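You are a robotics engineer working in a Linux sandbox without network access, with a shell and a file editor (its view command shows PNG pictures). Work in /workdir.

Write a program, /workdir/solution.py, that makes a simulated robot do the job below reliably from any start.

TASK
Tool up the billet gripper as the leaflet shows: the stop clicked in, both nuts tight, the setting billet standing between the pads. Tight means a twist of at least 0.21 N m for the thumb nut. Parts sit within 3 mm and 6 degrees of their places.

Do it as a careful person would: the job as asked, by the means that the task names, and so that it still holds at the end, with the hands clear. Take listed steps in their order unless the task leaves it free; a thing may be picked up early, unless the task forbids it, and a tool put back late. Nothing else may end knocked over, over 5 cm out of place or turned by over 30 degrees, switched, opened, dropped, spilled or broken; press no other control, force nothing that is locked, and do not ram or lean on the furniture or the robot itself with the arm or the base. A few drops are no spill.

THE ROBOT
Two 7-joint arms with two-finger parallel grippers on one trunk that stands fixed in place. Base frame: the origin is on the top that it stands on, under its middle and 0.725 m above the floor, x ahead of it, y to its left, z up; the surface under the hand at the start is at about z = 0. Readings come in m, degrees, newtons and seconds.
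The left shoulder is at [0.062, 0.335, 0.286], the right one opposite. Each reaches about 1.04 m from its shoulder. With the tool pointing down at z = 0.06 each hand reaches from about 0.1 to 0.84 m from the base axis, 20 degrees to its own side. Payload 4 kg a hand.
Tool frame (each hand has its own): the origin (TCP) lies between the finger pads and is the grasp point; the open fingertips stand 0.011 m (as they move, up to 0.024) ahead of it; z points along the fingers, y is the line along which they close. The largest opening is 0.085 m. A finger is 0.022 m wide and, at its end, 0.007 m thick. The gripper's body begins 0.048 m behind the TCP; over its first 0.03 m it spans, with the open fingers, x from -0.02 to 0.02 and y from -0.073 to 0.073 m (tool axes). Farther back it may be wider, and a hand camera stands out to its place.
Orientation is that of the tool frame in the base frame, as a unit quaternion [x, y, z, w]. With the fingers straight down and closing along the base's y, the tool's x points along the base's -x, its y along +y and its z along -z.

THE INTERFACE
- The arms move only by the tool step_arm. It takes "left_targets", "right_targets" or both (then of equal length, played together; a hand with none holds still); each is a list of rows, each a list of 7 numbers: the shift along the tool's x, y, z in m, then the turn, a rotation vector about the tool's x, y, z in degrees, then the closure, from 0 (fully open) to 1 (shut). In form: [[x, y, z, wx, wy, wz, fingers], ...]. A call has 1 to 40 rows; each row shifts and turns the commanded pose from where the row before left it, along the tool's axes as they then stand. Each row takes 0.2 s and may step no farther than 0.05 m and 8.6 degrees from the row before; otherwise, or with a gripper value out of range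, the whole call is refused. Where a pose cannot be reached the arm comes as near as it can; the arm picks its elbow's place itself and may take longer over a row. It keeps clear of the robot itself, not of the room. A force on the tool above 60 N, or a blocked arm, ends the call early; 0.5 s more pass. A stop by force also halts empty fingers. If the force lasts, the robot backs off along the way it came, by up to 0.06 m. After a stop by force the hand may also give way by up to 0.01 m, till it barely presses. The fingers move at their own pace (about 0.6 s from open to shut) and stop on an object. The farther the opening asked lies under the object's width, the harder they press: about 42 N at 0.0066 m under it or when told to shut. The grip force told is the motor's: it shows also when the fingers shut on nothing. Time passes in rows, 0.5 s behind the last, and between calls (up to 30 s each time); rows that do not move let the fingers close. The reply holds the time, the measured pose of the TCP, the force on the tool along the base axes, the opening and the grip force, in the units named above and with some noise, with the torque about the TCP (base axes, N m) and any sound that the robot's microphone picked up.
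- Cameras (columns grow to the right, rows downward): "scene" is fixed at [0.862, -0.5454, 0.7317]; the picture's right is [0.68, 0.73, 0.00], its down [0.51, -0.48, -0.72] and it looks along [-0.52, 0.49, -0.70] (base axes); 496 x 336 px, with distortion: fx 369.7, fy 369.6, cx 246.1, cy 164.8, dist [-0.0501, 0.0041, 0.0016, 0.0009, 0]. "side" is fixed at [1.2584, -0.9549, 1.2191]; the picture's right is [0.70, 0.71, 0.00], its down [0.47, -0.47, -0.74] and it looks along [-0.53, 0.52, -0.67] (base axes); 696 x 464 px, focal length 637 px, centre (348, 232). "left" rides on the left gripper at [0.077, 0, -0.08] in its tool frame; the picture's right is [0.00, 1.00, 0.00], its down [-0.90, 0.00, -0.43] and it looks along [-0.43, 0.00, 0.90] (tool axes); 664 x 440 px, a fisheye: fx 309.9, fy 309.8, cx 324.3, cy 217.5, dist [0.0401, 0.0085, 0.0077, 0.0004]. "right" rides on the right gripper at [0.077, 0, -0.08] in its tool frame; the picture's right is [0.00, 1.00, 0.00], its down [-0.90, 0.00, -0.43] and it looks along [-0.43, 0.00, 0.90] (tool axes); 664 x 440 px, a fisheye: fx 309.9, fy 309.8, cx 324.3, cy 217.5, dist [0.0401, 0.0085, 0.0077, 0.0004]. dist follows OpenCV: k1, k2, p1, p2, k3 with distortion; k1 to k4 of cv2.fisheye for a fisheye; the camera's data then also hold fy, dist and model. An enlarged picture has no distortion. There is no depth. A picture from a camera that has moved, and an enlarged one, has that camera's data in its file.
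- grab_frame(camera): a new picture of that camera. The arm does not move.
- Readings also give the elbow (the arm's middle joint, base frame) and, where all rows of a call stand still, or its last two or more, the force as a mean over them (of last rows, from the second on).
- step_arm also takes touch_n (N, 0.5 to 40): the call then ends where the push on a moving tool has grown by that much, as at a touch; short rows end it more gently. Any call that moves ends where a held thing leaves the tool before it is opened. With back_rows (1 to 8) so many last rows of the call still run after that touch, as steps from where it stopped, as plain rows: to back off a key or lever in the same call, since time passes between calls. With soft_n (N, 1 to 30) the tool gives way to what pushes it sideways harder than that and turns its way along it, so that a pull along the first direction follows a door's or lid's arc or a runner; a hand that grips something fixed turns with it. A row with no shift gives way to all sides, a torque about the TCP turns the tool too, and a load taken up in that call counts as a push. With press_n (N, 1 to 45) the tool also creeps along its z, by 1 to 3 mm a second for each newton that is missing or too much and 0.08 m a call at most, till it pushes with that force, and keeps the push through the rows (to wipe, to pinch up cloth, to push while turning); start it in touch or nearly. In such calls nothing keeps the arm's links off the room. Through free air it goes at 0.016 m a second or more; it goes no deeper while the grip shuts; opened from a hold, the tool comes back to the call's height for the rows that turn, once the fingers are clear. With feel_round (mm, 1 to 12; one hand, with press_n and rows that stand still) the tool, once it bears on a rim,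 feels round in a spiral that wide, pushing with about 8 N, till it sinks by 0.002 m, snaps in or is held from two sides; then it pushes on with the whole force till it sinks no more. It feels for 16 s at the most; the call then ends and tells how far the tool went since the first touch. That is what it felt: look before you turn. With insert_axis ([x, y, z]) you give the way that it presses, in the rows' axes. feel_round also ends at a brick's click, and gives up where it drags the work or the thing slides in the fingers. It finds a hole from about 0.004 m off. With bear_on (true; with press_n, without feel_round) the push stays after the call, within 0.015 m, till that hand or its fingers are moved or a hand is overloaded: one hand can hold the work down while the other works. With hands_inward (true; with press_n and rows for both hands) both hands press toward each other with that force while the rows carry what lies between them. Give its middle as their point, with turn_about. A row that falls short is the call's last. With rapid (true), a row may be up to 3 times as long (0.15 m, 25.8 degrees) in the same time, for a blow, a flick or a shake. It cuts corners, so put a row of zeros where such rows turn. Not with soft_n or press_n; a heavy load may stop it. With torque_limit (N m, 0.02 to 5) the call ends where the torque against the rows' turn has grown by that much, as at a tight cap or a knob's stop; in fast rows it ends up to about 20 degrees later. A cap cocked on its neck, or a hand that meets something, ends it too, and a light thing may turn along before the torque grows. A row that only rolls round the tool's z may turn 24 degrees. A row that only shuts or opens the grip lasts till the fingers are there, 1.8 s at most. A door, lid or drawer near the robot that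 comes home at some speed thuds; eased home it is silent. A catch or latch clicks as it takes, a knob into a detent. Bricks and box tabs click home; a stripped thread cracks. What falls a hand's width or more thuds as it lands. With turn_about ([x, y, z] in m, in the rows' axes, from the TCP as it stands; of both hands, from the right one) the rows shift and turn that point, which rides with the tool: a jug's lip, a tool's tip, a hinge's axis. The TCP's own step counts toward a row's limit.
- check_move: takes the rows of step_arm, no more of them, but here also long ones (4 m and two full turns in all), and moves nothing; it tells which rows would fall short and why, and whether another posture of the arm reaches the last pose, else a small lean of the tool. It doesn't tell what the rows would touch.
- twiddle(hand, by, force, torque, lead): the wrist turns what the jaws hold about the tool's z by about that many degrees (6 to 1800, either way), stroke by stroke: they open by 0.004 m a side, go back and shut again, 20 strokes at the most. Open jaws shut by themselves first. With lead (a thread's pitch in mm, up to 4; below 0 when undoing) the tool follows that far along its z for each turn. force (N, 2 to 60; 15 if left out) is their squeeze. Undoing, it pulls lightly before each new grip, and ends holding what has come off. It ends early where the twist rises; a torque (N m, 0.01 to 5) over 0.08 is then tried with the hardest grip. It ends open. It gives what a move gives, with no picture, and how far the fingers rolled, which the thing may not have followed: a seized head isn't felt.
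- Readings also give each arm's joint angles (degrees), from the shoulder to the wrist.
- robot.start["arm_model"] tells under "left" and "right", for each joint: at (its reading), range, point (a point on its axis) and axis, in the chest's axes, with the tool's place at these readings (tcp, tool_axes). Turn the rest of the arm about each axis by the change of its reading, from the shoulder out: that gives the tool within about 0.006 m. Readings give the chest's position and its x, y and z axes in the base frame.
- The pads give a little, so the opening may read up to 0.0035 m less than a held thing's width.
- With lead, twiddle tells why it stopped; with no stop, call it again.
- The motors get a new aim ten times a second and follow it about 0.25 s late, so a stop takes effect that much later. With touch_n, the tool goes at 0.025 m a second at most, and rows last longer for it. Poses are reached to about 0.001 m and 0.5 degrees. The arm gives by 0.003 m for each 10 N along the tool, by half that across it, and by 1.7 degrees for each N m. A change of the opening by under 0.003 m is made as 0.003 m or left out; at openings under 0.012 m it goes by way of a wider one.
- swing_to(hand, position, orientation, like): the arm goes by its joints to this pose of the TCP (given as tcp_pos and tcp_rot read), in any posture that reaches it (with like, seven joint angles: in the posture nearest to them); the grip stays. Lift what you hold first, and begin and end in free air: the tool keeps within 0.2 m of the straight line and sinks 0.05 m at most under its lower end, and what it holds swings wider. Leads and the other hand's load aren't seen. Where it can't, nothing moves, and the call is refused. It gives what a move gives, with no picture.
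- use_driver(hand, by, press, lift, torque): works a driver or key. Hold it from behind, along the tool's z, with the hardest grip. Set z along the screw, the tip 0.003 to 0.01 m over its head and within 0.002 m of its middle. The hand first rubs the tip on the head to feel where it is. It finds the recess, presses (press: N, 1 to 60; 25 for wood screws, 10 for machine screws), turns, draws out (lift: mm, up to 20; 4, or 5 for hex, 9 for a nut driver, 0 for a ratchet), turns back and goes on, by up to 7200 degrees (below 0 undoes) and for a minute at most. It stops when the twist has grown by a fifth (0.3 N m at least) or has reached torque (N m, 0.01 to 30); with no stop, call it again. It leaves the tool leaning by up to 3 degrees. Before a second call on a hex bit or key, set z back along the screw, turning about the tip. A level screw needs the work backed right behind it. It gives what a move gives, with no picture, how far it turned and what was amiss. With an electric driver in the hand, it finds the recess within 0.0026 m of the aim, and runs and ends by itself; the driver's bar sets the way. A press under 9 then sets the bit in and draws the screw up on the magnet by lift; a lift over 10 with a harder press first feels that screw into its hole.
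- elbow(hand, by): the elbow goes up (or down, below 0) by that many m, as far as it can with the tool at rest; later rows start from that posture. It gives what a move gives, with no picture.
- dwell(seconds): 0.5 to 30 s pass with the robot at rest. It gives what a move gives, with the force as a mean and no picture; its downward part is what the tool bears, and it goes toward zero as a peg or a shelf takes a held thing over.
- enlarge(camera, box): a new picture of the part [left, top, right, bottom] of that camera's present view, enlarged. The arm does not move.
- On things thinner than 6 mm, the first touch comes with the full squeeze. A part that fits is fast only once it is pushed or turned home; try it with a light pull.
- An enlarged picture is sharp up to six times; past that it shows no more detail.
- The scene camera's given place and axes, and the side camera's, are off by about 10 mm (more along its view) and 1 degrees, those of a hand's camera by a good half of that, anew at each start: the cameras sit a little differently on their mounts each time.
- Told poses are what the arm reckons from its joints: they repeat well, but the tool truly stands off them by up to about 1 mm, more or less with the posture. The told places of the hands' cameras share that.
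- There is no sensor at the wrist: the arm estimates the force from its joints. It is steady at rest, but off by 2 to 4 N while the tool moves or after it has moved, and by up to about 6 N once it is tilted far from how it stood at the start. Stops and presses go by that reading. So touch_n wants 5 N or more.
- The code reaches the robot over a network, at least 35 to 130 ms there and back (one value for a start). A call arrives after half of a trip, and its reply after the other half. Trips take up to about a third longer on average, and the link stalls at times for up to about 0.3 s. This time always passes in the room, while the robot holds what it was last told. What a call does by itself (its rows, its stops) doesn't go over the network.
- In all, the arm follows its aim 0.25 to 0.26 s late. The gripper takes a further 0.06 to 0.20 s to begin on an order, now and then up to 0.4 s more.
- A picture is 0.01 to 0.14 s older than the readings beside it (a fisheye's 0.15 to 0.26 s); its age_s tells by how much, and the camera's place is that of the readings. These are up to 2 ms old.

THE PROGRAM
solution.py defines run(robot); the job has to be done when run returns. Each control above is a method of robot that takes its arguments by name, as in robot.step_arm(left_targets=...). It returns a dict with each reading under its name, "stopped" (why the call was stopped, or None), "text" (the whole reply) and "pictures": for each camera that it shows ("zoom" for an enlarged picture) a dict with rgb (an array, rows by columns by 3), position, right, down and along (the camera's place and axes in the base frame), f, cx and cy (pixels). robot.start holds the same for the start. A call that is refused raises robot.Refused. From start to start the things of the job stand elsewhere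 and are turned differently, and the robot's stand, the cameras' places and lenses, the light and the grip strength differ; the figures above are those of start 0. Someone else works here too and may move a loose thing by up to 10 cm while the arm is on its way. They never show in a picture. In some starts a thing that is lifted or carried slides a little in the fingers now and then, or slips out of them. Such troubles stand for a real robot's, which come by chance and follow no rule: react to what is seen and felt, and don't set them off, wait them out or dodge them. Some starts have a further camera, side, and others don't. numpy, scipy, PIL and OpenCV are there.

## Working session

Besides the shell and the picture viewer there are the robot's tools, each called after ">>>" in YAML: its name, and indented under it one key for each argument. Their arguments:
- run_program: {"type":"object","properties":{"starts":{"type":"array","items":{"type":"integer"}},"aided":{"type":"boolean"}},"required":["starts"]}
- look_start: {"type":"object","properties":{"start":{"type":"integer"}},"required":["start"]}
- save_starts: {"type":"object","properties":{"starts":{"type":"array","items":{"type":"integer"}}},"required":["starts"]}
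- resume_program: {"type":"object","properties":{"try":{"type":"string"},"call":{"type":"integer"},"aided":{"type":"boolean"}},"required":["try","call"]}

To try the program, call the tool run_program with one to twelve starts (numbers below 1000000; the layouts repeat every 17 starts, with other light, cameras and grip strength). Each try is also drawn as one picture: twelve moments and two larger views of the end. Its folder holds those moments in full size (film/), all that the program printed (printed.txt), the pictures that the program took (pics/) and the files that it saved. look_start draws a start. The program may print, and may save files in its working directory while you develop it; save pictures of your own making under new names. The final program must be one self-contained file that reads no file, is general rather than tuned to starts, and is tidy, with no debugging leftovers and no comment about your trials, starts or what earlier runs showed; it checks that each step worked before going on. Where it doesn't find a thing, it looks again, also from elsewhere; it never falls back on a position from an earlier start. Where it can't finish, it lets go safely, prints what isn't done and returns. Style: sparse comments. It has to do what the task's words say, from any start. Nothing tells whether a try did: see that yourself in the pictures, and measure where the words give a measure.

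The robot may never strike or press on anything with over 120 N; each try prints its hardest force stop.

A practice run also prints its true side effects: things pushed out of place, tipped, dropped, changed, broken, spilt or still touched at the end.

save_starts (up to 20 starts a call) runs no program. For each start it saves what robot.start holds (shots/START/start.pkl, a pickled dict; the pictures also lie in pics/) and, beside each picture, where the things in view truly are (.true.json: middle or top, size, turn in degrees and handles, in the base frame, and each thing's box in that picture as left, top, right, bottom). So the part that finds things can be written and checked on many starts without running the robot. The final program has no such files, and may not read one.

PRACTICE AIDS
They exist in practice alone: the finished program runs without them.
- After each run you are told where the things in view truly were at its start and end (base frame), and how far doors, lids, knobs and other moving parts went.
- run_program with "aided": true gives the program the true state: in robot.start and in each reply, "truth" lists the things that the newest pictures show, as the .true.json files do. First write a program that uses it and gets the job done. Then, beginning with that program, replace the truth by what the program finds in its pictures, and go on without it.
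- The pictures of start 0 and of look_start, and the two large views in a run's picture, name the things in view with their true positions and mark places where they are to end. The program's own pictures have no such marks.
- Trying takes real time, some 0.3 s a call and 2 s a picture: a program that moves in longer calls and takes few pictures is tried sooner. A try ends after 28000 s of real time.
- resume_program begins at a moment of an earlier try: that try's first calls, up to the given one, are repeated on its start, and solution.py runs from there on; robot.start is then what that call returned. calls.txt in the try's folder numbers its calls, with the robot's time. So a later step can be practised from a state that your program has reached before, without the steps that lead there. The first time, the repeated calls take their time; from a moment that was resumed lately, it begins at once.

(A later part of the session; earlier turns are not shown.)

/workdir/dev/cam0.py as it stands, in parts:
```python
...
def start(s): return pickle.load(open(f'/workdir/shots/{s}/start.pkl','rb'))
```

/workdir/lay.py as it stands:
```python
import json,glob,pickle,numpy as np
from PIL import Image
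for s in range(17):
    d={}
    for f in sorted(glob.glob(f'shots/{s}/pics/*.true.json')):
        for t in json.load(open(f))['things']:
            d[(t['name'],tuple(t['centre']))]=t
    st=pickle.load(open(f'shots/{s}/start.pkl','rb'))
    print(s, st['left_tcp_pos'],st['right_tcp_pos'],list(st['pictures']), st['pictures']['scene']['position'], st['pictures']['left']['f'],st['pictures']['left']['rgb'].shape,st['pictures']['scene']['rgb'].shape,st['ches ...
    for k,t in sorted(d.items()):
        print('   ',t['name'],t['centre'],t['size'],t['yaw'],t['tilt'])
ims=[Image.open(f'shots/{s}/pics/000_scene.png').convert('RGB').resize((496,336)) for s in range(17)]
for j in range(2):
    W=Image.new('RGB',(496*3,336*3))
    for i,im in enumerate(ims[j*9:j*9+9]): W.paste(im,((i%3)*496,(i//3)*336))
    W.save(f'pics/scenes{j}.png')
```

```bash
cd /workdir && cat dev/build.py dev/dbg.py dev/tsurvey.py dev/kin.py dev/base.py; cat solution.py
```

```text
import glob,sys,re
final='final' in sys.argv
src=''.join(open(f).read() for f in sorted(glob.glob('/workdir/src/[a-z]_*.py')))
if final:
    src=''.join(l for l in src.splitlines(True) if not l.rstrip().endswith('#dbg'))
else:
    src+=open('/workdir/dev/dbg.py').read()
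    for f in sys.argv[1:]:
        if f.endswith('.py'): src+='\n'+open(f).read()
open('/workdir/dev/sol.py' if 'lib' in sys.argv else '/workdir/solution.py','w').write(src)

import time, pickle
np.set_printoptions(precision=2, suppress=True, linewidth=220)
LOG = {'file': 'log.txt', 'clock': 0}
def log(*a):
    a = [round(float(x), 3) if isinstance(x, (float, np.floating)) else x for x in a]
    if LOG['file'] is None: print(*a, flush=True)
    elif LOG['file']:
        with open(LOG['file'], 'a') as f: print('[%.0f]' % LOG['clock'], *a, file=f)
def draw(view, items):
    im = view.picture['rgb'].copy()
    for shape, T in items:
        P = apply(T, shape.points[shape.edges_seen(apply(inv(T), view.eye))])
        for u in view.project(P[view.sees(P)]): cv2.circle(im, (int(u[0]*16), int(u[1]*16)), 8, (255, 0, 0), -1, cv2.LINE_AA, 4)
    return im
def yawof(T): return float(np.degrees(np.arctan2(T[1, 0], T[0, 0])))
def fmt(T): return 'None' if T is None else '%s yaw %.1f tilt %.1f' % ((T[:3, 3]/MM).round(1), yawof(T), np.degrees(np.arccos(np.clip(T[2, 2], -1, 1))))
def fo(v): return (v/spread(1, 1)).round(2)
import sys,os,json,glob;os.environ['OPENBLAS_NUM_THREADS']='1';sys.path.insert(0,'/workdir/dev')
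from sol import *
from PIL import Image
LOG['file']=None
def truth(s):
    d={}
    for f in glob.glob(f'/workdir/shots/{s%17}/pics/*.true.json'):
        for t in json.load(open(f))['things']: d[(t['name'],tuple(t['centre']))]=t
    return list(d.values())
def sheet(ims,cols,sc,name='/workdir/pics/m.png'):
    ims=[cv2.resize(i,None,fx=sc,fy=sc,interpolation=cv2.INTER_AREA) for i in ims];ims+=[0*ims[0]]*(-len(ims)%cols)
    Image.fromarray(np.vstack([np.hstack(ims[i:i+cols]) for i in range(0,len(ims),cols)])).save(name)
if __name__=='__main__':
  ims=[]
  for s in map(int,sys.argv[1:]):
    D=pickle.load(open(f'/workdir/runs/008_start{s}/views.pkl','rb'));lens=Lens(np.eye(4),bench_tint([d[0] for d in D]))
    V=[View(p,lens,pose(r['right_tcp_pos'],Rotation.from_quat(r['right_tcp_rot']).as_matrix()),r['right_gripper_width']) for p,r in D]
    b=Bench();t=time.time();b.find_body(V);print(s,'mount',fo(offset(np.eye(4),lens.mount)),fmt(b.body.T),time.time()-t)
    b.find_surroundings(V);print(fmt(b.leaflet.T),fmt(b.tray.T),time.time()-t);b.find_parts(V);print(time.time()-t)
    o=[]
    for p in b.parts+[b.leaflet]:
        if p.T is None: o.append('MISSING '+p.kind.name);continue
        q=min((q for q in truth(s) if q['name']==p.kind.name),key=lambda q:norm(q['centre']-p.centre));per=p.kind.period or 1
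        o.append('%.1f/%.0f'%(norm((q['centre']-p.centre)[:2])/MM,(yawof(p.T)-q['yaw']+180*(p.kind is FINGER)+per/2)%per-per/2))
    print('ERR',o)
    ims.append(draw(V[2],[(t.kind.shape,t.T) for t in b.things() if t.kind.shape]))
  sheet(ims,2,1)
import numpy as np
def rz(a):
    a=np.asarray(a,float);c,s,o=np.cos(a),np.sin(a),0*a
    return np.stack([c,-s,o,s,c,o,o,o,o+1],-1).reshape(a.shape+(3,3))
def ry(a):
    a=np.asarray(a,float);c,s,o=np.cos(a),np.sin(a),0*a
    return np.stack([c,o,s,o,o+1,o,-s,o,c],-1).reshape(a.shape+(3,3))
L1,L2,L3=0.4208,0.3143,0.3095
def fk(side,q):
    g=1 if side=='left' else -1
    a=np.radians(q)*np.array([-g,1,g,1,g,1,g])
    A=rz(a[...,0])@ry(a[...,1]);S=np.array([0.06,0.33*g,0.2858])+g*0.0118*A[...,1]
    B=A@rz(a[...,2]);E=S+L1*A[...,2]-g*0.0064*B[...,1]
    C=B@ry(a[...,3]);W=E-g*0.0064*B[...,1]+L2*C[...,2]
    R=C@rz(a[...,4])@ry(a[...,5])@rz(a[...,6]+np.pi)
    return S,E,W,W+L3*R[...,2],R
def ik(side,p,R,sw):
    g=1 if side=='left' else -1
    W=np.array(p)-L3*R[:,2]-[0.06,0.33*g,0.2858];off=0
    for _ in range(4):
        w=W-off;d=np.linalg.norm(w);u=w/d
        c=np.clip((L1**2+d*d-L2**2)/(2*L1*d),-1,1)
        h=np.cross([0,0,1],u);h/=np.linalg.norm(h);v=np.cross(u,h)
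        n=np.cos(sw)*v+np.sin(sw)*h
        e=c*u+np.sqrt(1-c*c)*n;y3=np.cross(n,u)
        a1=np.arctan2(e[1],e[0]);a2=np.arccos(e[2])
        if e[:2]@u[:2]<0: a1=np.arctan2(-e[1],-e[0]);a2=-a2
        A=rz(a1)@ry(a2);off=g*(0.0118*A[:,1]-0.0128*y3)
    y=A.T@y3;a3=np.arctan2(-y[0],y[1]);a4=np.arccos(np.clip((d*d-L1**2-L2**2)/(2*L1*L2),-1,1))
    M=(A@rz(a3)@ry(a4)).T@R@rz(np.pi)
    a=[a1,a2,a3,a4,np.arctan2(M[1,2],M[0,2]),np.arccos(M[2,2]),np.arctan2(M[2,1],-M[2,0])]
    return np.degrees(a)*np.array([-g,1,g,1,g,1,g])
def swivel(side,q):
    S,E,W,_,_=fk(side,np.array(q));u=(W-S)/np.linalg.norm(W-S);h=np.cross([0,0,1],u);h/=np.linalg.norm(h);v=np.cross(u,h)
    return np.degrees(np.arctan2((E-S)@h,(E-S)@v))
import numpy as np, time, pickle
from scipy.spatial.transform import Rotation as Rot
def down(yaw):
    return Rot.from_euler('z',yaw,degrees=True).as_matrix()@np.diag([-1.,1,-1])
class Arm:
    def __init__(s,robot,side):
        s.r=robot;s.side=side;s.g=0.;s.take(robot.start)
    def take(s,rep):
        s.rep=rep;s.p=np.array(rep[s.side+'_tcp_pos']);s.R=Rot.from_quat(rep[s.side+'_tcp_rot']).as_matrix()
    def go(s,p,R,g=None,step=0.03,**kw):
        if g is not None: s.g=g
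        p=np.array(p,float)
        rv=Rot.from_matrix(s.R.T@R).as_rotvec()
        n=int(max(1,np.ceil(np.linalg.norm(p-s.p)/step),np.ceil(np.degrees(np.linalg.norm(rv))/8)))
        rows=[];Rc=s.R
        for i in range(n):
            rows.append([*(Rc.T@(p-s.p)/n),*np.degrees(rv/n),s.g]);Rc=Rc@Rot.from_rotvec(rv/n).as_matrix()
        rows=[[float(x) for x in r] for r in rows]
        rep=s.r.step_arm(**{s.side+'_targets':rows},**kw);s.take(rep)
        print('go',np.round(p,4),'err',np.round((s.p-p)*1000,1),np.round(np.degrees(Rot.from_matrix(s.R.T@R).as_rotvec()),2),rep['stopped'],rep[s.side+'_joint angles'],rep['clock'])
        return rep
CAM=np.array([0.077,0,-0.08]);CR=np.array([[0,1,0],[-0.9026,0,-0.4305],[-0.4305,0,0.9026]]).T
def lookpose(target,dist,yaw,pitch=0):
    R=down(yaw)@Rot.from_euler('y',pitch,degrees=True).as_matrix()
    c=np.array(target)-dist*(R@CR[:,2])
    return c-R@CAM,R
import numpy as np, time, pickle
from scipy.spatial.transform import Rotation as Rot
def down(yaw):
    return Rot.from_euler('z',yaw,degrees=True).as_matrix()@np.diag([-1.,1,-1])
class Arm:
    def __init__(s,robot,side):
        s.r=robot;s.side=side;s.g=0.;s.take(robot.start)
    def take(s,rep):
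        s.rep=rep;s.p=np.array(rep[s.side+'_tcp_pos']);s.R=Rot.from_quat(rep[s.side+'_tcp_rot']).as_matrix()
    def go(s,p,R,g=None,step=0.03,**kw):
        if g is not None: s.g=g
        p=np.array(p,float)
        rv=Rot.from_matrix(s.R.T@R).as_rotvec()
        n=int(max(1,np.ceil(np.linalg.norm(p-s.p)/step),np.ceil(np.degrees(np.linalg.norm(rv))/8)))
        rows=[];Rc=s.R
        for i in range(n):
            rows.append([*(Rc.T@(p-s.p)/n),*np.degrees(rv/n),s.g]);Rc=Rc@Rot.from_rotvec(rv/n).as_matrix()
        rows=[[float(x) for x in r] for r in rows]
        rep=s.r.step_arm(**{s.side+'_targets':rows},**kw);s.take(rep)
        print('go',np.round(p,4),'err',np.round((s.p-p)*1000,1),np.round(np.degrees(Rot.from_matrix(s.R.T@R).as_rotvec()),2),rep['stopped'],rep[s.side+'_joint angles'],rep['clock'])
        return rep
CAM=np.array([0.077,0,-0.08]);CR=np.array([[0,1,0],[-0.9026,0,-0.4305],[-0.4305,0,0.9026]]).T
def lookpose(target,dist,yaw,pitch=0):
    R=down(yaw)@Rot.from_euler('y',pitch,degrees=True).as_matrix()
    c=np.array(target)-dist*(R@CR[:,2])
    return c-R@CAM,R
import numpy as np
def rz(a):
    a=np.asarray(a,float);c,s,o=np.cos(a),np.sin(a),0*a
    return np.stack([c,-s,o,s,c,o,o,o,o+1],-1).reshape(a.shape+(3,3))
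def ry(a):
    a=np.asarray(a,float);c,s,o=np.cos(a),np.sin(a),0*a
    return np.stack([c,o,s,o,o+1,o,-s,o,c],-1).reshape(a.shape+(3,3))
L1,L2,L3=0.4208,0.3143,0.3095
def fk(side,q):
    g=1 if side=='left' else -1
    a=np.radians(q)*np.array([-g,1,g,1,g,1,g])
    A=rz(a[...,0])@ry(a[...,1]);S=np.array([0.06,0.33*g,0.2858])+g*0.0118*A[...,1]
    B=A@rz(a[...,2]);E=S+L1*A[...,2]-g*0.0064*B[...,1]
    C=B@ry(a[...,3]);W=E-g*0.0064*B[...,1]+L2*C[...,2]
    R=C@rz(a[...,4])@ry(a[...,5])@rz(a[...,6]+np.pi)
    return S,E,W,W+L3*R[...,2],R
def ik(side,p,R,sw):
    g=1 if side=='left' else -1
    W=np.array(p)-L3*R[:,2]-[0.06,0.33*g,0.2858];off=0
    for _ in range(4):
        w=W-off;d=np.linalg.norm(w);u=w/d
        c=np.clip((L1**2+d*d-L2**2)/(2*L1*d),-1,1)
        h=np.cross([0,0,1],u);h/=np.linalg.norm(h);v=np.cross(u,h)
        n=np.cos(sw)*v+np.sin(sw)*h
        e=c*u+np.sqrt(1-c*c)*n;y3=np.cross(n,u)
        a1=np.arctan2(e[1],e[0]);a2=np.arccos(e[2])
        if e[:2]@u[:2]<0: a1=np.arctan2(-e[1],-e[0]);a2=-a2
        A=rz(a1)@ry(a2);off=g*(0.0118*A[:,1]-0.0128*y3)
    y=A.T@y3;a3=np.arctan2(-y[0],y[1]);a4=np.arccos(np.clip((d*d-L1**2-L2**2)/(2*L1*L2),-1,1))
    M=(A@rz(a3)@ry(a4)).T@R@rz(np.pi)
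    a=[a1,a2,a3,a4,np.arctan2(M[1,2],M[0,2]),np.arccos(M[2,2]),np.arctan2(M[2,1],-M[2,0])]
    return np.degrees(a)*np.array([-g,1,g,1,g,1,g])
def swivel(side,q):
    S,E,W,_,_=fk(side,np.array(q));u=(W-S)/np.linalg.norm(W-S);h=np.cross([0,0,1],u);h/=np.linalg.norm(h);v=np.cross(u,h)
    return np.degrees(np.arctan2((E-S)@h,(E-S)@v))
np.set_printoptions(precision=2,suppress=True,linewidth=200)
STD=('clock','left_','right_','chest','right joints','left joints')
def show(tag,a,rep,ref=None):
    a.take(rep)
    print(tag,rep['clock'],'p',(a.p-(0 if ref is None else ref))*1e3,'F',rep['right_wrist_force'],'M',rep['right_ft_torque'],'w',rep['right_gripper_width'],rep['right_gripper_force'],'q7',rep['right_joint angles'][6],'|',rep['stopped'],[l for l in rep['text'].split('\n') if not l.startswith(STD)])
def swing(a,p,R,sw=0):
    q=ik(a.side,p,R,np.radians(sw))
    a.take(a.r.swing_to(hand=a.side,position=[float(x) for x in p],orientation=Rot.from_matrix(R).as_quat().tolist(),like=q.tolist()))
def tip(w): return 0.011+np.sqrt(.0575**2-(w/2-.0055)**2)-.044
def rel(a,d,n=1,rv=(0,0,0),g=None,**kw):
    if g is not None: a.g=g
    rep=a.r.step_arm(right_targets=[[*map(float,a.R.T@np.array(d)/n),*map(float,np.array(rv)/n),a.g]]*n,**kw);a.take(rep);return rep
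def settle(a,p,R,n=3):
    for i in range(n+1):
        rv=np.degrees(Rot.from_matrix(a.R.T@R).as_rotvec());print('  settle',(p-a.p)*1e3,rv)
        if i<n: rel(a,p-a.p,1,rv)
def pic(a):
    a.take(a.r.dwell(seconds=.5));a.r.enlarge(camera='right',box=[150,20,500,370])
def pick(a,xy,tipz,w,yaw):
    p=np.array([*xy,tipz+tip(w)]);R=down(yaw)
    swing(a,[*xy,0.2],R);show('open',a,rel(a,p+[0,0,.05]-a.p,4,g=1-(w+.016)/.085));pic(a)
    show('down',a,rel(a,p-a.p,5,touch_n=8),p);settle(a,p,R,1)
    show('shut',a,rel(a,[0,0,0],g=1),p);show('lift',a,rel(a,[0,0,.2-p[2]],6))
B=np.array([.39916,-.06881,0])
def run(robot):
    a=Arm(robot,'right');l=Arm(robot,'left')
    t=time.time()
    l.go([*l.p[:2],.40],l.R);a.go([*a.p[:2],max(a.p[2],.35)],a.R)
    swing(l,[0.45,0.28,0.42],down(20),-5)
    rel(a,[0,0,0],g=1);gf=a.rep['right_gripper_force'];rel(a,[0,0,0],g=0)
    out=[]
    for x,y,yaw in((.2,.12,0),(.58,-.1,270),(.27,-.1,270),(.2,.12,180),(.27,-.1,90),(.58,-.1,90)):
        swing(a,[x,y,.33],down(yaw));ex=[l for l in a.rep['text'].split('\n') if not l.startswith(STD)]
        if ex: print(ex)
        a.take(robot.dwell(seconds=.5))
        out.append((dict(robot.grab_frame(camera='right')['pictures']['right']),{k:v for k,v in a.rep.items() if k.startswith('right')}))
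    pickle.dump(out,open('views.pkl','wb'))
    print(' '*2000,'grip',gf,time.time()-t)
```

View /workdir/start0/pics/000_side.png

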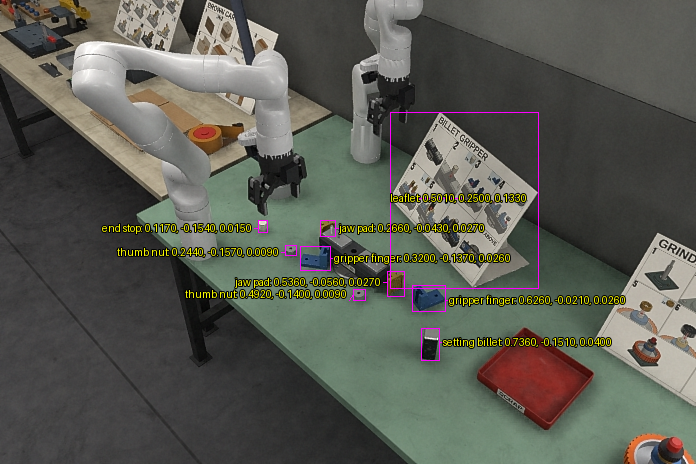

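```bash
cd /workdir && python lay.py; python -c "
import pickle
s=pickle.load(open('shots/0/start.pkl','rb'))
print(s.keys()); print(s['arm_model']['right'])"; ls pics runs/005_start1 runs/007_start1; cat runs/007_start1/printed.txt | tail -30
```

```text
0 [0.3657, 0.088, 0.3628] [0.3675, -0.2769, 0.3223] ['scene', 'right', 'left', 'side'] [ 0.862  -0.5454  0.7317] 309.9 (440, 664, 3) (336, 496, 3) [-0.0001, -0.0, 0.2858]
    end stop [0.117, -0.154, 0.015] [0.024, 0.024, 0.03] 69.0 0
    gripper finger [0.32, -0.137, 0.026] [0.075, 0.038, 0.052] -145.0 0
    gripper finger [0.626, -0.021, 0.026] [0.075, 0.038, 0.052] 73.0 0
    jaw pad [0.266, -0.043, 0.027] [0.023, 0.044, 0.054] 171.0 0
    jaw pad [0.536, -0.056, 0.027] [0.023, 0.044, 0.054] 171.0 0
    leaflet [0.501, 0.25, 0.133] [0.42, 0.193, 0.265] -16.0 0
    setting billet [0.736, -0.151, 0.04] [0.033, 0.033, 0.08] -142.0 0
    thumb nut [0.244, -0.157, 0.009] [0.029, 0.029, 0.017] 54.0 0
    thumb nut [0.492, -0.14, 0.009] [0.029, 0.029, 0.017] 124.0 0
1 [0.452, 0.0847, 0.3616] [0.4563, -0.2957, 0.3188] ['scene', 'right', 'left', 'side'] [-0.111  -0.275   0.8219] 309.9 (440, 664, 3) (336, 496, 3) [0.0, -0.0, 0.2858]
    end stop [0.22, -0.178, 0.015] [0.024, 0.024, 0.03] -102.0 0
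    gripper finger [0.271, -0.254, 0.026] [0.075, 0.038, 0.052] -12.0 0
    gripper finger [0.641, -0.279, 0.026] [0.075, 0.038, 0.052] -13.0 0
    jaw pad [0.269, -0.083, 0.027] [0.023, 0.044, 0.054] 101.0 0
    jaw pad [0.447, -0.188, 0.027] [0.023, 0.044, 0.054] -106.0 0
    leaflet [0.39, 0.158, 0.133] [0.42, 0.193, 0.265] -6.0 0
    setting billet [0.664, 0.041, 0.04] [0.033, 0.033, 0.08] 10.0 0
    thumb nut [0.192, -0.121, 0.009] [0.029, 0.029, 0.017] 73.0 0
    thumb nut [0.561, -0.127, 0.009] [0.029, 0.029, 0.017] 60.0 0
2 [0.4531, -0.0773, 0.3192] [0.3643, -0.5061, 0.3477] ['scene', 'right', 'left', 'side'] [-0.296   0.2968  0.8081] 309.9 (440, 664, 3) (336, 496, 3) [-0.0002, 0.0002, 0.2859]
    clamp flange [0.238, -0.8, 0.08] [0.052, 0.052, 0.012] -90.0 0
    end stop [0.342, 0.272, 0.015] [0.024, 0.024, 0.03] 23.0 0
    gripper finger [0.247, -0.101, 0.026] [0.075, 0.038, 0.052] -172.0 0
    gripper finger [0.367, -0.208, 0.026] [0.075, 0.038, 0.052] -132.0 0
    jaw pad [0.086, 0.114, 0.027] [0.023, 0.044, 0.054] 146.0 0
    jaw pad [0.12, -0.039, 0.027] [0.023, 0.044, 0.054] 8.0 0
    leaflet [0.547, 0.081, 0.133] [0.42, 0.193, 0.265] -69.0 0
    leaflet [0.559, -0.75, 0.133] [0.42, 0.193, 0.265] -90.0 0
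    new contact wheel [0.238, -0.8, 0.054] [0.13, 0.13, 0.04] -90.0 0
    red scrap tray [0.268, -0.5, 0.015] [0.19, 0.19, 0.03] -90.0 0
    setting billet [0.215, -0.23, 0.04] [0.033, 0.033, 0.08] -94.0 0
    thumb nut [0.158, -0.152, 0.009] [0.029, 0.029, 0.017] 146.0 0
    thumb nut [0.262, 0.231, 0.009] [0.029, 0.029, 0.017] 10.0 0
3 [0.3676, 0.0801, 0.3757] [0.4692, -0.2752, 0.3157] ['scene', 'right', 'left', 'side'] [ 1.1205 -0.1785  0.731 ] 309.9 (440, 664, 3) (336, 496, 3) [-0.0002, 0.0001, 0.2855]
    end stop [0.236, -0.213, 0.015] [0.024, 0.024, 0.03] 70.0 0
    gripper finger [0.578, -0.163, 0.026] [0.075, 0.038, 0.052] 6.0 0
    gripper finger [0.691, 0.079, 0.026] [0.075, 0.038, 0.052] 144.0 0
    jaw pad [0.349, 0.001, 0.027] [0.023, 0.044, 0.054] -171.0 0
    jaw pad [0.64, -0.23, 0.027] [0.023, 0.044, 0.054] 6.0 0
    leaflet [0.48, 0.258, 0.133] [0.42, 0.193, 0.265] 8.0 0
    setting billet [0.695, -0.18, 0.04] [0.033, 0.033, 0.08] -64.0 0
    thumb nut [0.357, -0.065, 0.009] [0.029, 0.029, 0.017] 73.0 0
    thumb nut [0.618, -0.016, 0.009] [0.029, 0.029, 0.017] 76.0 0
4 [0.4598, 0.011, 0.3857] [0.4586, -0.5217, 0.3629] ['scene', 'right', 'left', 'side'] [ 0.354  -0.8885  0.7214] 309.9 (440, 664, 3) (336, 496, 3) [0.0001, 0.0001, 0.2858]
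    end stop [0.241, 0.273, 0.015] [0.024, 0.024, 0.03] 10.0 0
    gripper finger [0.214, 0.168, 0.026] [0.075, 0.038, 0.052] 76.0 0
    gripper finger [0.282, -0.149, 0.026] [0.075, 0.038, 0.052] 107.0 0
    jaw pad [0.09, -0.131, 0.027] [0.023, 0.044, 0.054] -104.0 0
    jaw pad [0.093, 0.074, 0.027] [0.023, 0.044, 0.054] 161.0 0
    leaflet [0.476, -0.054, 0.133] [0.42, 0.193, 0.265] -97.0 0
    leaflet [0.509, -0.8, 0.133] [0.42, 0.193, 0.265] -90.0 0
    red scrap tray [0.218, -0.55, 0.015] [0.19, 0.19, 0.03] -90.0 0
    setting billet [0.266, -0.328, 0.04] [0.033, 0.033, 0.08] -115.0 0
    thumb nut [0.004, 0.198, 0.009] [0.029, 0.029, 0.017] -112.0 0
    thumb nut [0.21, -0.197, 0.009] [0.029, 0.029, 0.017] -30.0 0
5 [0.4555, 0.0623, 0.3859] [0.3608, -0.2855, 0.3442] ['scene', 'right', 'left', 'side'] [ 1.0653 -0.5372  0.7301] 309.9 (440, 664, 3) (336, 496, 3) [-0.0, -0.0, 0.2858]
    end stop [0.179, -0.069, 0.015] [0.024, 0.024, 0.03] 65.0 0
    gripper finger [0.25, -0.192, 0.026] [0.075, 0.038, 0.052] 162.0 0
    gripper finger [0.825, -0.004, 0.026] [0.075, 0.038, 0.052] -94.0 0
    jaw pad [0.533, -0.189, 0.027] [0.023, 0.044, 0.054] 24.0 0
    jaw pad [0.637, -0.054, 0.027] [0.023, 0.044, 0.054] -4.0 0
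    leaflet [0.483, 0.134, 0.133] [0.42, 0.193, 0.265] 6.0 0
    setting billet [0.743, -0.157, 0.04] [0.033, 0.033, 0.08] -33.0 0
    thumb nut [0.377, -0.072, 0.009] [0.029, 0.029, 0.017] 117.0 0
    thumb nut [0.635, -0.124, 0.009] [0.029, 0.029, 0.017] -115.0 0
6 [0.432, 0.1581, 0.3613] [0.4645, -0.2827, 0.2762] ['scene', 'right', 'left', 'side'] [ 1.2487 -0.6424  0.928 ] 309.9 (440, 664, 3) (336, 496, 3) [-0.0001, 0.0, 0.286]
    end stop [0.203, -0.168, 0.015] [0.024, 0.024, 0.03] 138.0 0
    gripper finger [0.348, 0.001, 0.026] [0.075, 0.038, 0.052] -121.0 0
    gripper finger [0.581, -0.179, 0.026] [0.075, 0.038, 0.052] -168.0 0
    jaw pad [0.361, -0.094, 0.027] [0.023, 0.044, 0.054] 35.0 0
    jaw pad [0.657, -0.21, 0.027] [0.023, 0.044, 0.054] -9.0 0
    leaflet [0.505, 0.268, 0.133] [0.42, 0.193, 0.265] -6.0 0
    setting billet [0.805, -0.052, 0.04] [0.033, 0.033, 0.08] -3.0 0
    thumb nut [0.267, -0.182, 0.009] [0.029, 0.029, 0.017] 56.0 0
    thumb nut [0.665, -0.047, 0.009] [0.029, 0.029, 0.017] -157.0 0
7 [0.4474, 0.1055, 0.3019] [0.4581, -0.2917, 0.339] ['scene', 'right', 'left', 'side'] [ 1.2918 -0.6853  0.9293] 309.9 (440, 664, 3) (336, 496, 3) [-0.0, 0.0001, 0.2859]
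    end stop [0.173, -0.121, 0.015] [0.024, 0.024, 0.03] 151.0 0
    gripper finger [0.31, 0.079, 0.026] [0.075, 0.038, 0.052] 22.0 0
    gripper finger [0.462, -0.188, 0.026] [0.075, 0.038, 0.052] -69.0 0
    jaw pad [0.319, -0.026, 0.027] [0.023, 0.044, 0.054] -160.0 0
    jaw pad [0.578, 0.021, 0.027] [0.023, 0.044, 0.054] -24.0 0
    leaflet [0.555, 0.242, 0.133] [0.42, 0.193, 0.265] 2.0 0
    setting billet [0.794, -0.179, 0.04] [0.033, 0.033, 0.08] -32.0 0
    thumb nut [0.312, -0.116, 0.009] [0.029, 0.029, 0.017] 125.0 0
    thumb nut [0.717, -0.198, 0.009] [0.029, 0.029, 0.017] -6.0 0
8 [0.4312, 0.16, 0.3456] [0.4032, -0.222, 0.3505] ['scene', 'right', 'left', 'side'] [ 1.1994 -0.3315  1.1683] 309.9 (440, 664, 3) (336, 496, 3) [-0.0002, 0.0001, 0.2857]
    end stop [0.301, -0.142, 0.015] [0.024, 0.024, 0.03] 100.0 0
    gripper finger [0.182, -0.026, 0.026] [0.075, 0.038, 0.052] -9.0 0
    gripper finger [0.543, 0.054, 0.026] [0.075, 0.038, 0.052] 122.0 0
    jaw pad [0.444, -0.118, 0.027] [0.023, 0.044, 0.054] 95.0 0
    jaw pad [0.558, -0.228, 0.027] [0.023, 0.044, 0.054] -34.0 0
    leaflet [0.509, 0.242, 0.133] [0.42, 0.193, 0.265] 8.0 0
    setting billet [0.725, -0.032, 0.04] [0.033, 0.033, 0.08] 21.0 0
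    thumb nut [0.379, -0.137, 0.009] [0.029, 0.029, 0.017] 97.0 0
    thumb nut [0.719, -0.244, 0.009] [0.029, 0.029, 0.017] -20.0 0
9 [0.4314, 0.1583, 0.3445] [0.4582, -0.2928, 0.2885] ['scene', 'right', 'left', 'side'] [-0.2235 -0.323   0.6805] 309.9 (440, 664, 3) (336, 496, 3) [0.0, 0.0001, 0.2857]
    end stop [0.251, 0.041, 0.015] [0.024, 0.024, 0.03] 112.0 0
    gripper finger [0.492, -0.254, 0.026] [0.075, 0.038, 0.052] 91.0 0
    gripper finger [0.614, 0.013, 0.026] [0.075, 0.038, 0.052] 48.0 0
    jaw pad [0.324, -0.057, 0.027] [0.023, 0.044, 0.054] 171.0 0
    jaw pad [0.598, -0.161, 0.027] [0.023, 0.044, 0.054] 17.0 0
    leaflet [0.43, 0.257, 0.133] [0.42, 0.193, 0.265] -16.0 0
    setting billet [0.795, -0.092, 0.04] [0.033, 0.033, 0.08] -22.0 0
    thumb nut [0.261, -0.149, 0.009] [0.029, 0.029, 0.017] 114.0 0
    thumb nut [0.712, -0.038, 0.009] [0.029, 0.029, 0.017] 111.0 0
10 [0.539, 0.0693, 0.2899] [0.3712, -0.2719, 0.3474] ['scene', 'right', 'left', 'side'] [ 1.0668 -0.428   0.7486] 309.9 (440, 664, 3) (336, 496, 3) [-0.0001, 0.0001, 0.2857]
    end stop [0.263, -0.087, 0.015] [0.024, 0.024, 0.03] -178.0 0
    gripper finger [0.48, -0.208, 0.026] [0.075, 0.038, 0.052] -159.0 0
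    gripper finger [0.616, -0.258, 0.026] [0.075, 0.038, 0.052] -24.0 0
    jaw pad [0.424, 0.022, 0.027] [0.023, 0.044, 0.054] -169.0 0
    jaw pad [0.675, -0.042, 0.027] [0.023, 0.044, 0.054] 12.0 0
    leaflet [0.473, 0.228, 0.133] [0.42, 0.193, 0.265] 12.0 0
    setting billet [0.713, 0.023, 0.04] [0.033, 0.033, 0.08] -30.0 0
    thumb nut [0.295, -0.014, 0.009] [0.029, 0.029, 0.017] 122.0 0
    thumb nut [0.599, -0.149, 0.009] [0.029, 0.029, 0.017] 106.0 0
11 [0.4413, 0.1289, 0.3239] [0.3957, -0.2338, 0.3726] ['scene', 'right', 'left', 'side'] [ 0.9186 -0.4262  0.8541] 309.9 (440, 664, 3) (336, 496, 3) [0.0002, -0.0001, 0.2858]
    end stop [0.235, -0.184, 0.015] [0.024, 0.024, 0.03] 118.0 0
    gripper finger [0.269, 0.044, 0.026] [0.075, 0.038, 0.052] 9.0 0
    gripper finger [0.434, 0.037, 0.026] [0.075, 0.038, 0.052] -82.0 0
    jaw pad [0.342, 0.026, 0.027] [0.023, 0.044, 0.054] 174.0 0
    jaw pad [0.588, 0.043, 0.027] [0.023, 0.044, 0.054] 166.0 0
    leaflet [0.616, 0.245, 0.133] [0.42, 0.193, 0.265] 6.0 0
    setting billet [0.829, -0.032, 0.04] [0.033, 0.033, 0.08] 0.0 0
    thumb nut [0.338, -0.164, 0.009] [0.029, 0.029, 0.017] 110.0 0
    thumb nut [0.747, -0.114, 0.009] [0.029, 0.029, 0.017] 76.0 0
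12 [0.411, 0.2049, 0.2956] [0.4267, -0.1717, 0.2806] ['scene', 'right', 'left', 'side'] [0.3579 0.7657 0.6291] 309.9 (440, 664, 3) (336, 496, 3) [0.0, -0.0, 0.2857]
    end stop [0.231, 0.333, 0.015] [0.024, 0.024, 0.03] -19.0 0
    gripper finger [0.307, 0.287, 0.026] [0.075, 0.038, 0.052] -13.0 0
    gripper finger [0.339, -0.072, 0.026] [0.075, 0.038, 0.052] -28.0 0
    jaw pad [0.179, -0.033, 0.027] [0.023, 0.044, 0.054] -122.0 0
    jaw pad [0.279, 0.221, 0.027] [0.023, 0.044, 0.054] 95.0 0
    leaflet [0.564, 0.05, 0.133] [0.42, 0.193, 0.265] -78.0 0
    red scrap tray [0.268, -0.45, 0.015] [0.19, 0.19, 0.03] -90.0 0
    setting billet [0.077, -0.074, 0.04] [0.033, 0.033, 0.08] -114.0 0
    thumb nut [0.077, 0.236, 0.009] [0.029, 0.029, 0.017] -165.0 0
    thumb nut [0.198, -0.171, 0.009] [0.029, 0.029, 0.017] -69.0 0
13 [0.4306, 0.1614, 0.2897] [0.4244, -0.1772, 0.3358] ['scene', 'right', 'left', 'side'] [ 0.93   -0.312   0.7897] 309.9 (440, 664, 3) (336, 496, 3) [0.0, -0.0002, 0.2859]
    end stop [0.154, 0.031, 0.015] [0.024, 0.024, 0.03] -127.0 0
    gripper finger [0.271, -0.15, 0.026] [0.075, 0.038, 0.052] -42.0 0
    gripper finger [0.379, 0.054, 0.026] [0.075, 0.038, 0.052] -83.0 0
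    jaw pad [0.238, -0.037, 0.027] [0.023, 0.044, 0.054] -176.0 0
    jaw pad [0.467, -0.186, 0.027] [0.023, 0.044, 0.054] 1.0 0
    leaflet [0.469, 0.251, 0.133] [0.42, 0.193, 0.265] 0.0 0
    setting billet [0.631, -0.038, 0.04] [0.033, 0.033, 0.08] -5.0 0
    thumb nut [0.166, -0.11, 0.009] [0.029, 0.029, 0.017] 19.0 0
    thumb nut [0.555, 0.032, 0.009] [0.029, 0.029, 0.017] 42.0 0
14 [0.3668, 0.0835, 0.3801] [0.4822, -0.2509, 0.2901] ['scene', 'right', 'left', 'side'] [ 1.2711 -0.2556  1.0281] 309.9 (440, 664, 3) (336, 496, 3) [-0.0001, -0.0, 0.2858]
    end stop [0.111, -0.047, 0.015] [0.024, 0.024, 0.03] 74.0 0
    gripper finger [0.308, 0.017, 0.026] [0.075, 0.038, 0.052] 15.0 0
    gripper finger [0.545, -0.028, 0.026] [0.075, 0.038, 0.052] -165.0 0
    jaw pad [0.248, -0.202, 0.027] [0.023, 0.044, 0.054] 65.0 0
    jaw pad [0.517, -0.152, 0.027] [0.023, 0.044, 0.054] 12.0 0
    leaflet [0.508, 0.23, 0.133] [0.42, 0.193, 0.265] 9.0 0
    setting billet [0.617, -0.164, 0.04] [0.033, 0.033, 0.08] -30.0 0
    thumb nut [0.195, -0.048, 0.009] [0.029, 0.029, 0.017] 94.0 0
    thumb nut [0.666, -0.075, 0.009] [0.029, 0.029, 0.017] 67.0 0
15 [0.3539, 0.1271, 0.3665] [0.5125, -0.3607, 0.3061] ['scene', 'right', 'left', 'side'] [ 1.1471 -0.2239  0.6376] 309.9 (440, 664, 3) (336, 496, 3) [-0.0, -0.0, 0.2858]
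    end stop [0.104, -0.035, 0.015] [0.024, 0.024, 0.03] 31.0 0
    gripper finger [0.467, 0.019, 0.026] [0.075, 0.038, 0.052] 162.0 0
    gripper finger [0.626, -0.028, 0.026] [0.075, 0.038, 0.052] 54.0 0
    jaw pad [0.35, -0.203, 0.027] [0.023, 0.044, 0.054] 25.0 0
    jaw pad [0.549, -0.045, 0.027] [0.023, 0.044, 0.054] -23.0 0
    leaflet [0.443, 0.2, 0.133] [0.42, 0.193, 0.265] 7.0 0
    setting billet [0.728, -0.068, 0.04] [0.033, 0.033, 0.08] 68.0 0
    thumb nut [0.17, 0.035, 0.009] [0.029, 0.029, 0.017] -110.0 0
    thumb nut [0.573, -0.235, 0.009] [0.029, 0.029, 0.017] 86.0 0
16 [0.4252, 0.1755, 0.3256] [0.5297, -0.2636, 0.2767] ['scene', 'right', 'left', 'side'] [ 0.0483 -0.3687  0.8584] 309.9 (440, 664, 3) (336, 496, 3) [0.0001, 0.0001, 0.2858]
    end stop [0.273, -0.215, 0.015] [0.024, 0.024, 0.03] 127.0 0
    gripper finger [0.473, 0.049, 0.026] [0.075, 0.038, 0.052] -111.0 0
    gripper finger [0.557, 0.058, 0.026] [0.075, 0.038, 0.052] -72.0 0
    jaw pad [0.362, 0.006, 0.027] [0.023, 0.044, 0.054] -162.0 0
    jaw pad [0.649, 0.002, 0.027] [0.023, 0.044, 0.054] 108.0 0
    leaflet [0.491, 0.267, 0.133] [0.42, 0.193, 0.265] -10.0 0
    setting billet [0.723, 0.029, 0.04] [0.033, 0.033, 0.08] -4.0 0
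    thumb nut [0.354, -0.066, 0.009] [0.029, 0.029, 0.017] 106.0 0
    thumb nut [0.628, -0.2, 0.009] [0.029, 0.029, 0.017] 97.0 0
dict_keys(['stopped', 'text', 'clock', 'left_tcp_pos', 'left_tcp_rot', 'left_wrist_force', 'left_ft_torque', 'left_gripper_width', 'left_gripper_force', 'left_joint angles', 'left_elbow', 'right_tcp_pos', 'right_tcp_rot', 'right_wrist_force', 'right_ft_torque', 'right_gripper_width', 'right_gripper_force', 'right_joint angles', 'right_elbow', 'chest position', 'chest axes', 'pictures', 'arm_model'])
{'at': [117.39, -32.38, 72.04, 104.38, 30.78, 87.18, 129.92], 'range': [[-175.0, 175.0], [-126.0, 126.0], [-175.0, 175.0], [2.0, 145.0], [-175.0, 175.0], [-117.0, 117.0], [-175.0, 175.0]], 'point': [[0.06, -0.33, -0.1283], [0.0648, -0.3275, 0.0], [0.1223, -0.4246, 0.1777], [0.17, -0.5211, 0.3586], [0.2995, -0.3578, 0.3515], [0.3673, -0.2765, 0.3462], [0.3673, -0.2767, 0.1788]], 'axis': [[0.0, 0.0, 1.0], [-0.8879, -0.46, 0.0], [-0.2464, 0.4756, -0.8445], [-0.6433, 0.5715, 0.5095], [-0.641, -0.7659, 0.0498], [-0.767, 0.6417, -0.0018], [-0.001, 0.0017, 1.0]], 'slides': [False, False, False, False, False, False, False], 'tcp': [0.3674, -0.2769, 0.0367], 'tool_axes': [[-1.0, 0.0, -0.001], [0.0, 1.0, -0.0017], [0.001, -0.0017, -1.0]]}
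pics:
m.png
m2.png
scenes0.png
scenes1.png

runs/005_start1:
calls.txt
film
film.png
pics
printed.txt
solution.py

runs/007_start1:
calls.txt
film
film.png
pics
printed.txt
solution.py
dn 219.4 p [  0.64  -0.09 -11.69] F [0.1, -0.1, 0.1] M [-0.01, -0.18, -0.15] w 0.0435 0.1 q7 -38.6 | None []
tw 284.8 p [  0.64   0.11 -12.49] F [-0.4, 0.7, 1.0] M [-0.09, 0.04, -0.3] w 0.0424 0.1 q7 -24.0 | the twist at the wrist rose to the torque asked for ['fingers rolled: 700.0', 'strokes: 7', 'stopped: the twist at the wrist rose to the torque asked for']
[([0.462, -0.068, 0.091], 1.0), ([0.485, -0.068, 0.086], 53.0)]
tw 0.15 297.7 p [  0.64   0.11 -12.49] F [-1.3, 1.1, 0.8] M [0.0, -0.27, -0.19] w 0.0424 0.0 q7 -30.7 | the twist at the wrist rose to the torque asked for ['fingers rolled: 2.0', 'strokes: 2', 'stopped: the twist at the wrist rose to the torque asked for']
[([0.462, -0.068, 0.091], 1.0), ([0.485, -0.068, 0.085], 45.0)]
tw 0.25 310.5 p [  0.64   0.11 -12.59] F [-0.7, 0.6, -0.1] M [0.02, -0.31, -0.06] w 0.0424 0.0 q7 -37.1 | the twist at the wrist rose to the torque asked for ['fingers rolled: 2.0', 'strokes: 2', 'stopped: the twist at the wrist rose to the torque asked for']
[([0.462, -0.068, 0.091], 1.0), ([0.485, -0.068, 0.085], 37.0)]
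tw 0.35 323.3 p [  0.94   0.01 -12.79] F [-0.7, 1.0, 0.9] M [-0.16, -0.09, -0.07] w 0.0424 0.0 q7 -41.4 | the twist at the wrist rose to the torque asked for ['fingers rolled: 1.0', 'strokes: 2', 'stopped: the twist at the wrist rose to the torque asked for']
[([0.462, -0.068, 0.091], 1.0), ([0.485, -0.068, 0.085], 33.0)]
tw 0.45 332.3 p [  1.04  -0.39 -12.69] F [-0.4, 1.3, 1.5] M [-0.05, 0.02, -0.01] w 0.0424 0.0 q7 -91.1 | None ['fingers rolled: 60.0', 'strokes: 1']
[([0.462, -0.068, 0.091], 1.0), ([0.485, -0.068, 0.085], 33.0)]
tw 0.6 341.3 p [  0.94   0.11 -12.79] F [-0.4, 0.3, -0.4] M [-0.12, -0.19, -0.14] w 0.0424 0.2 q7 -141.1 | None ['fingers rolled: 60.0', 'strokes: 1']
[([0.462, -0.068, 0.091], 1.0), ([0.485, -0.068, 0.085], 32.0)]
tw 0.8 355.6 p [  0.84  -0.69 -12.79] F [-1.4, 0.5, 0.3] M [-0.21, -0.21, -0.25] w 0.0424 0.2 q7 -139.7 | None ['fingers rolled: 60.0', 'strokes: 2']
[([0.462, -0.068, 0.091], 1.0), ([0.485, -0.068, 0.085], 32.0)]
tw 1.2 370.2 p [  0.44   0.01 -11.79] F [-1.1, 0.7, 0.7] M [-0.13, -0.36, -0.23] w 0.0428 0.0 q7 -139.3 | None ['fingers rolled: 60.0', 'strokes: 2']
[([0.462, -0.068, 0.091], 1.0), ([0.485, -0.068, 0.085], 31.0)]
```

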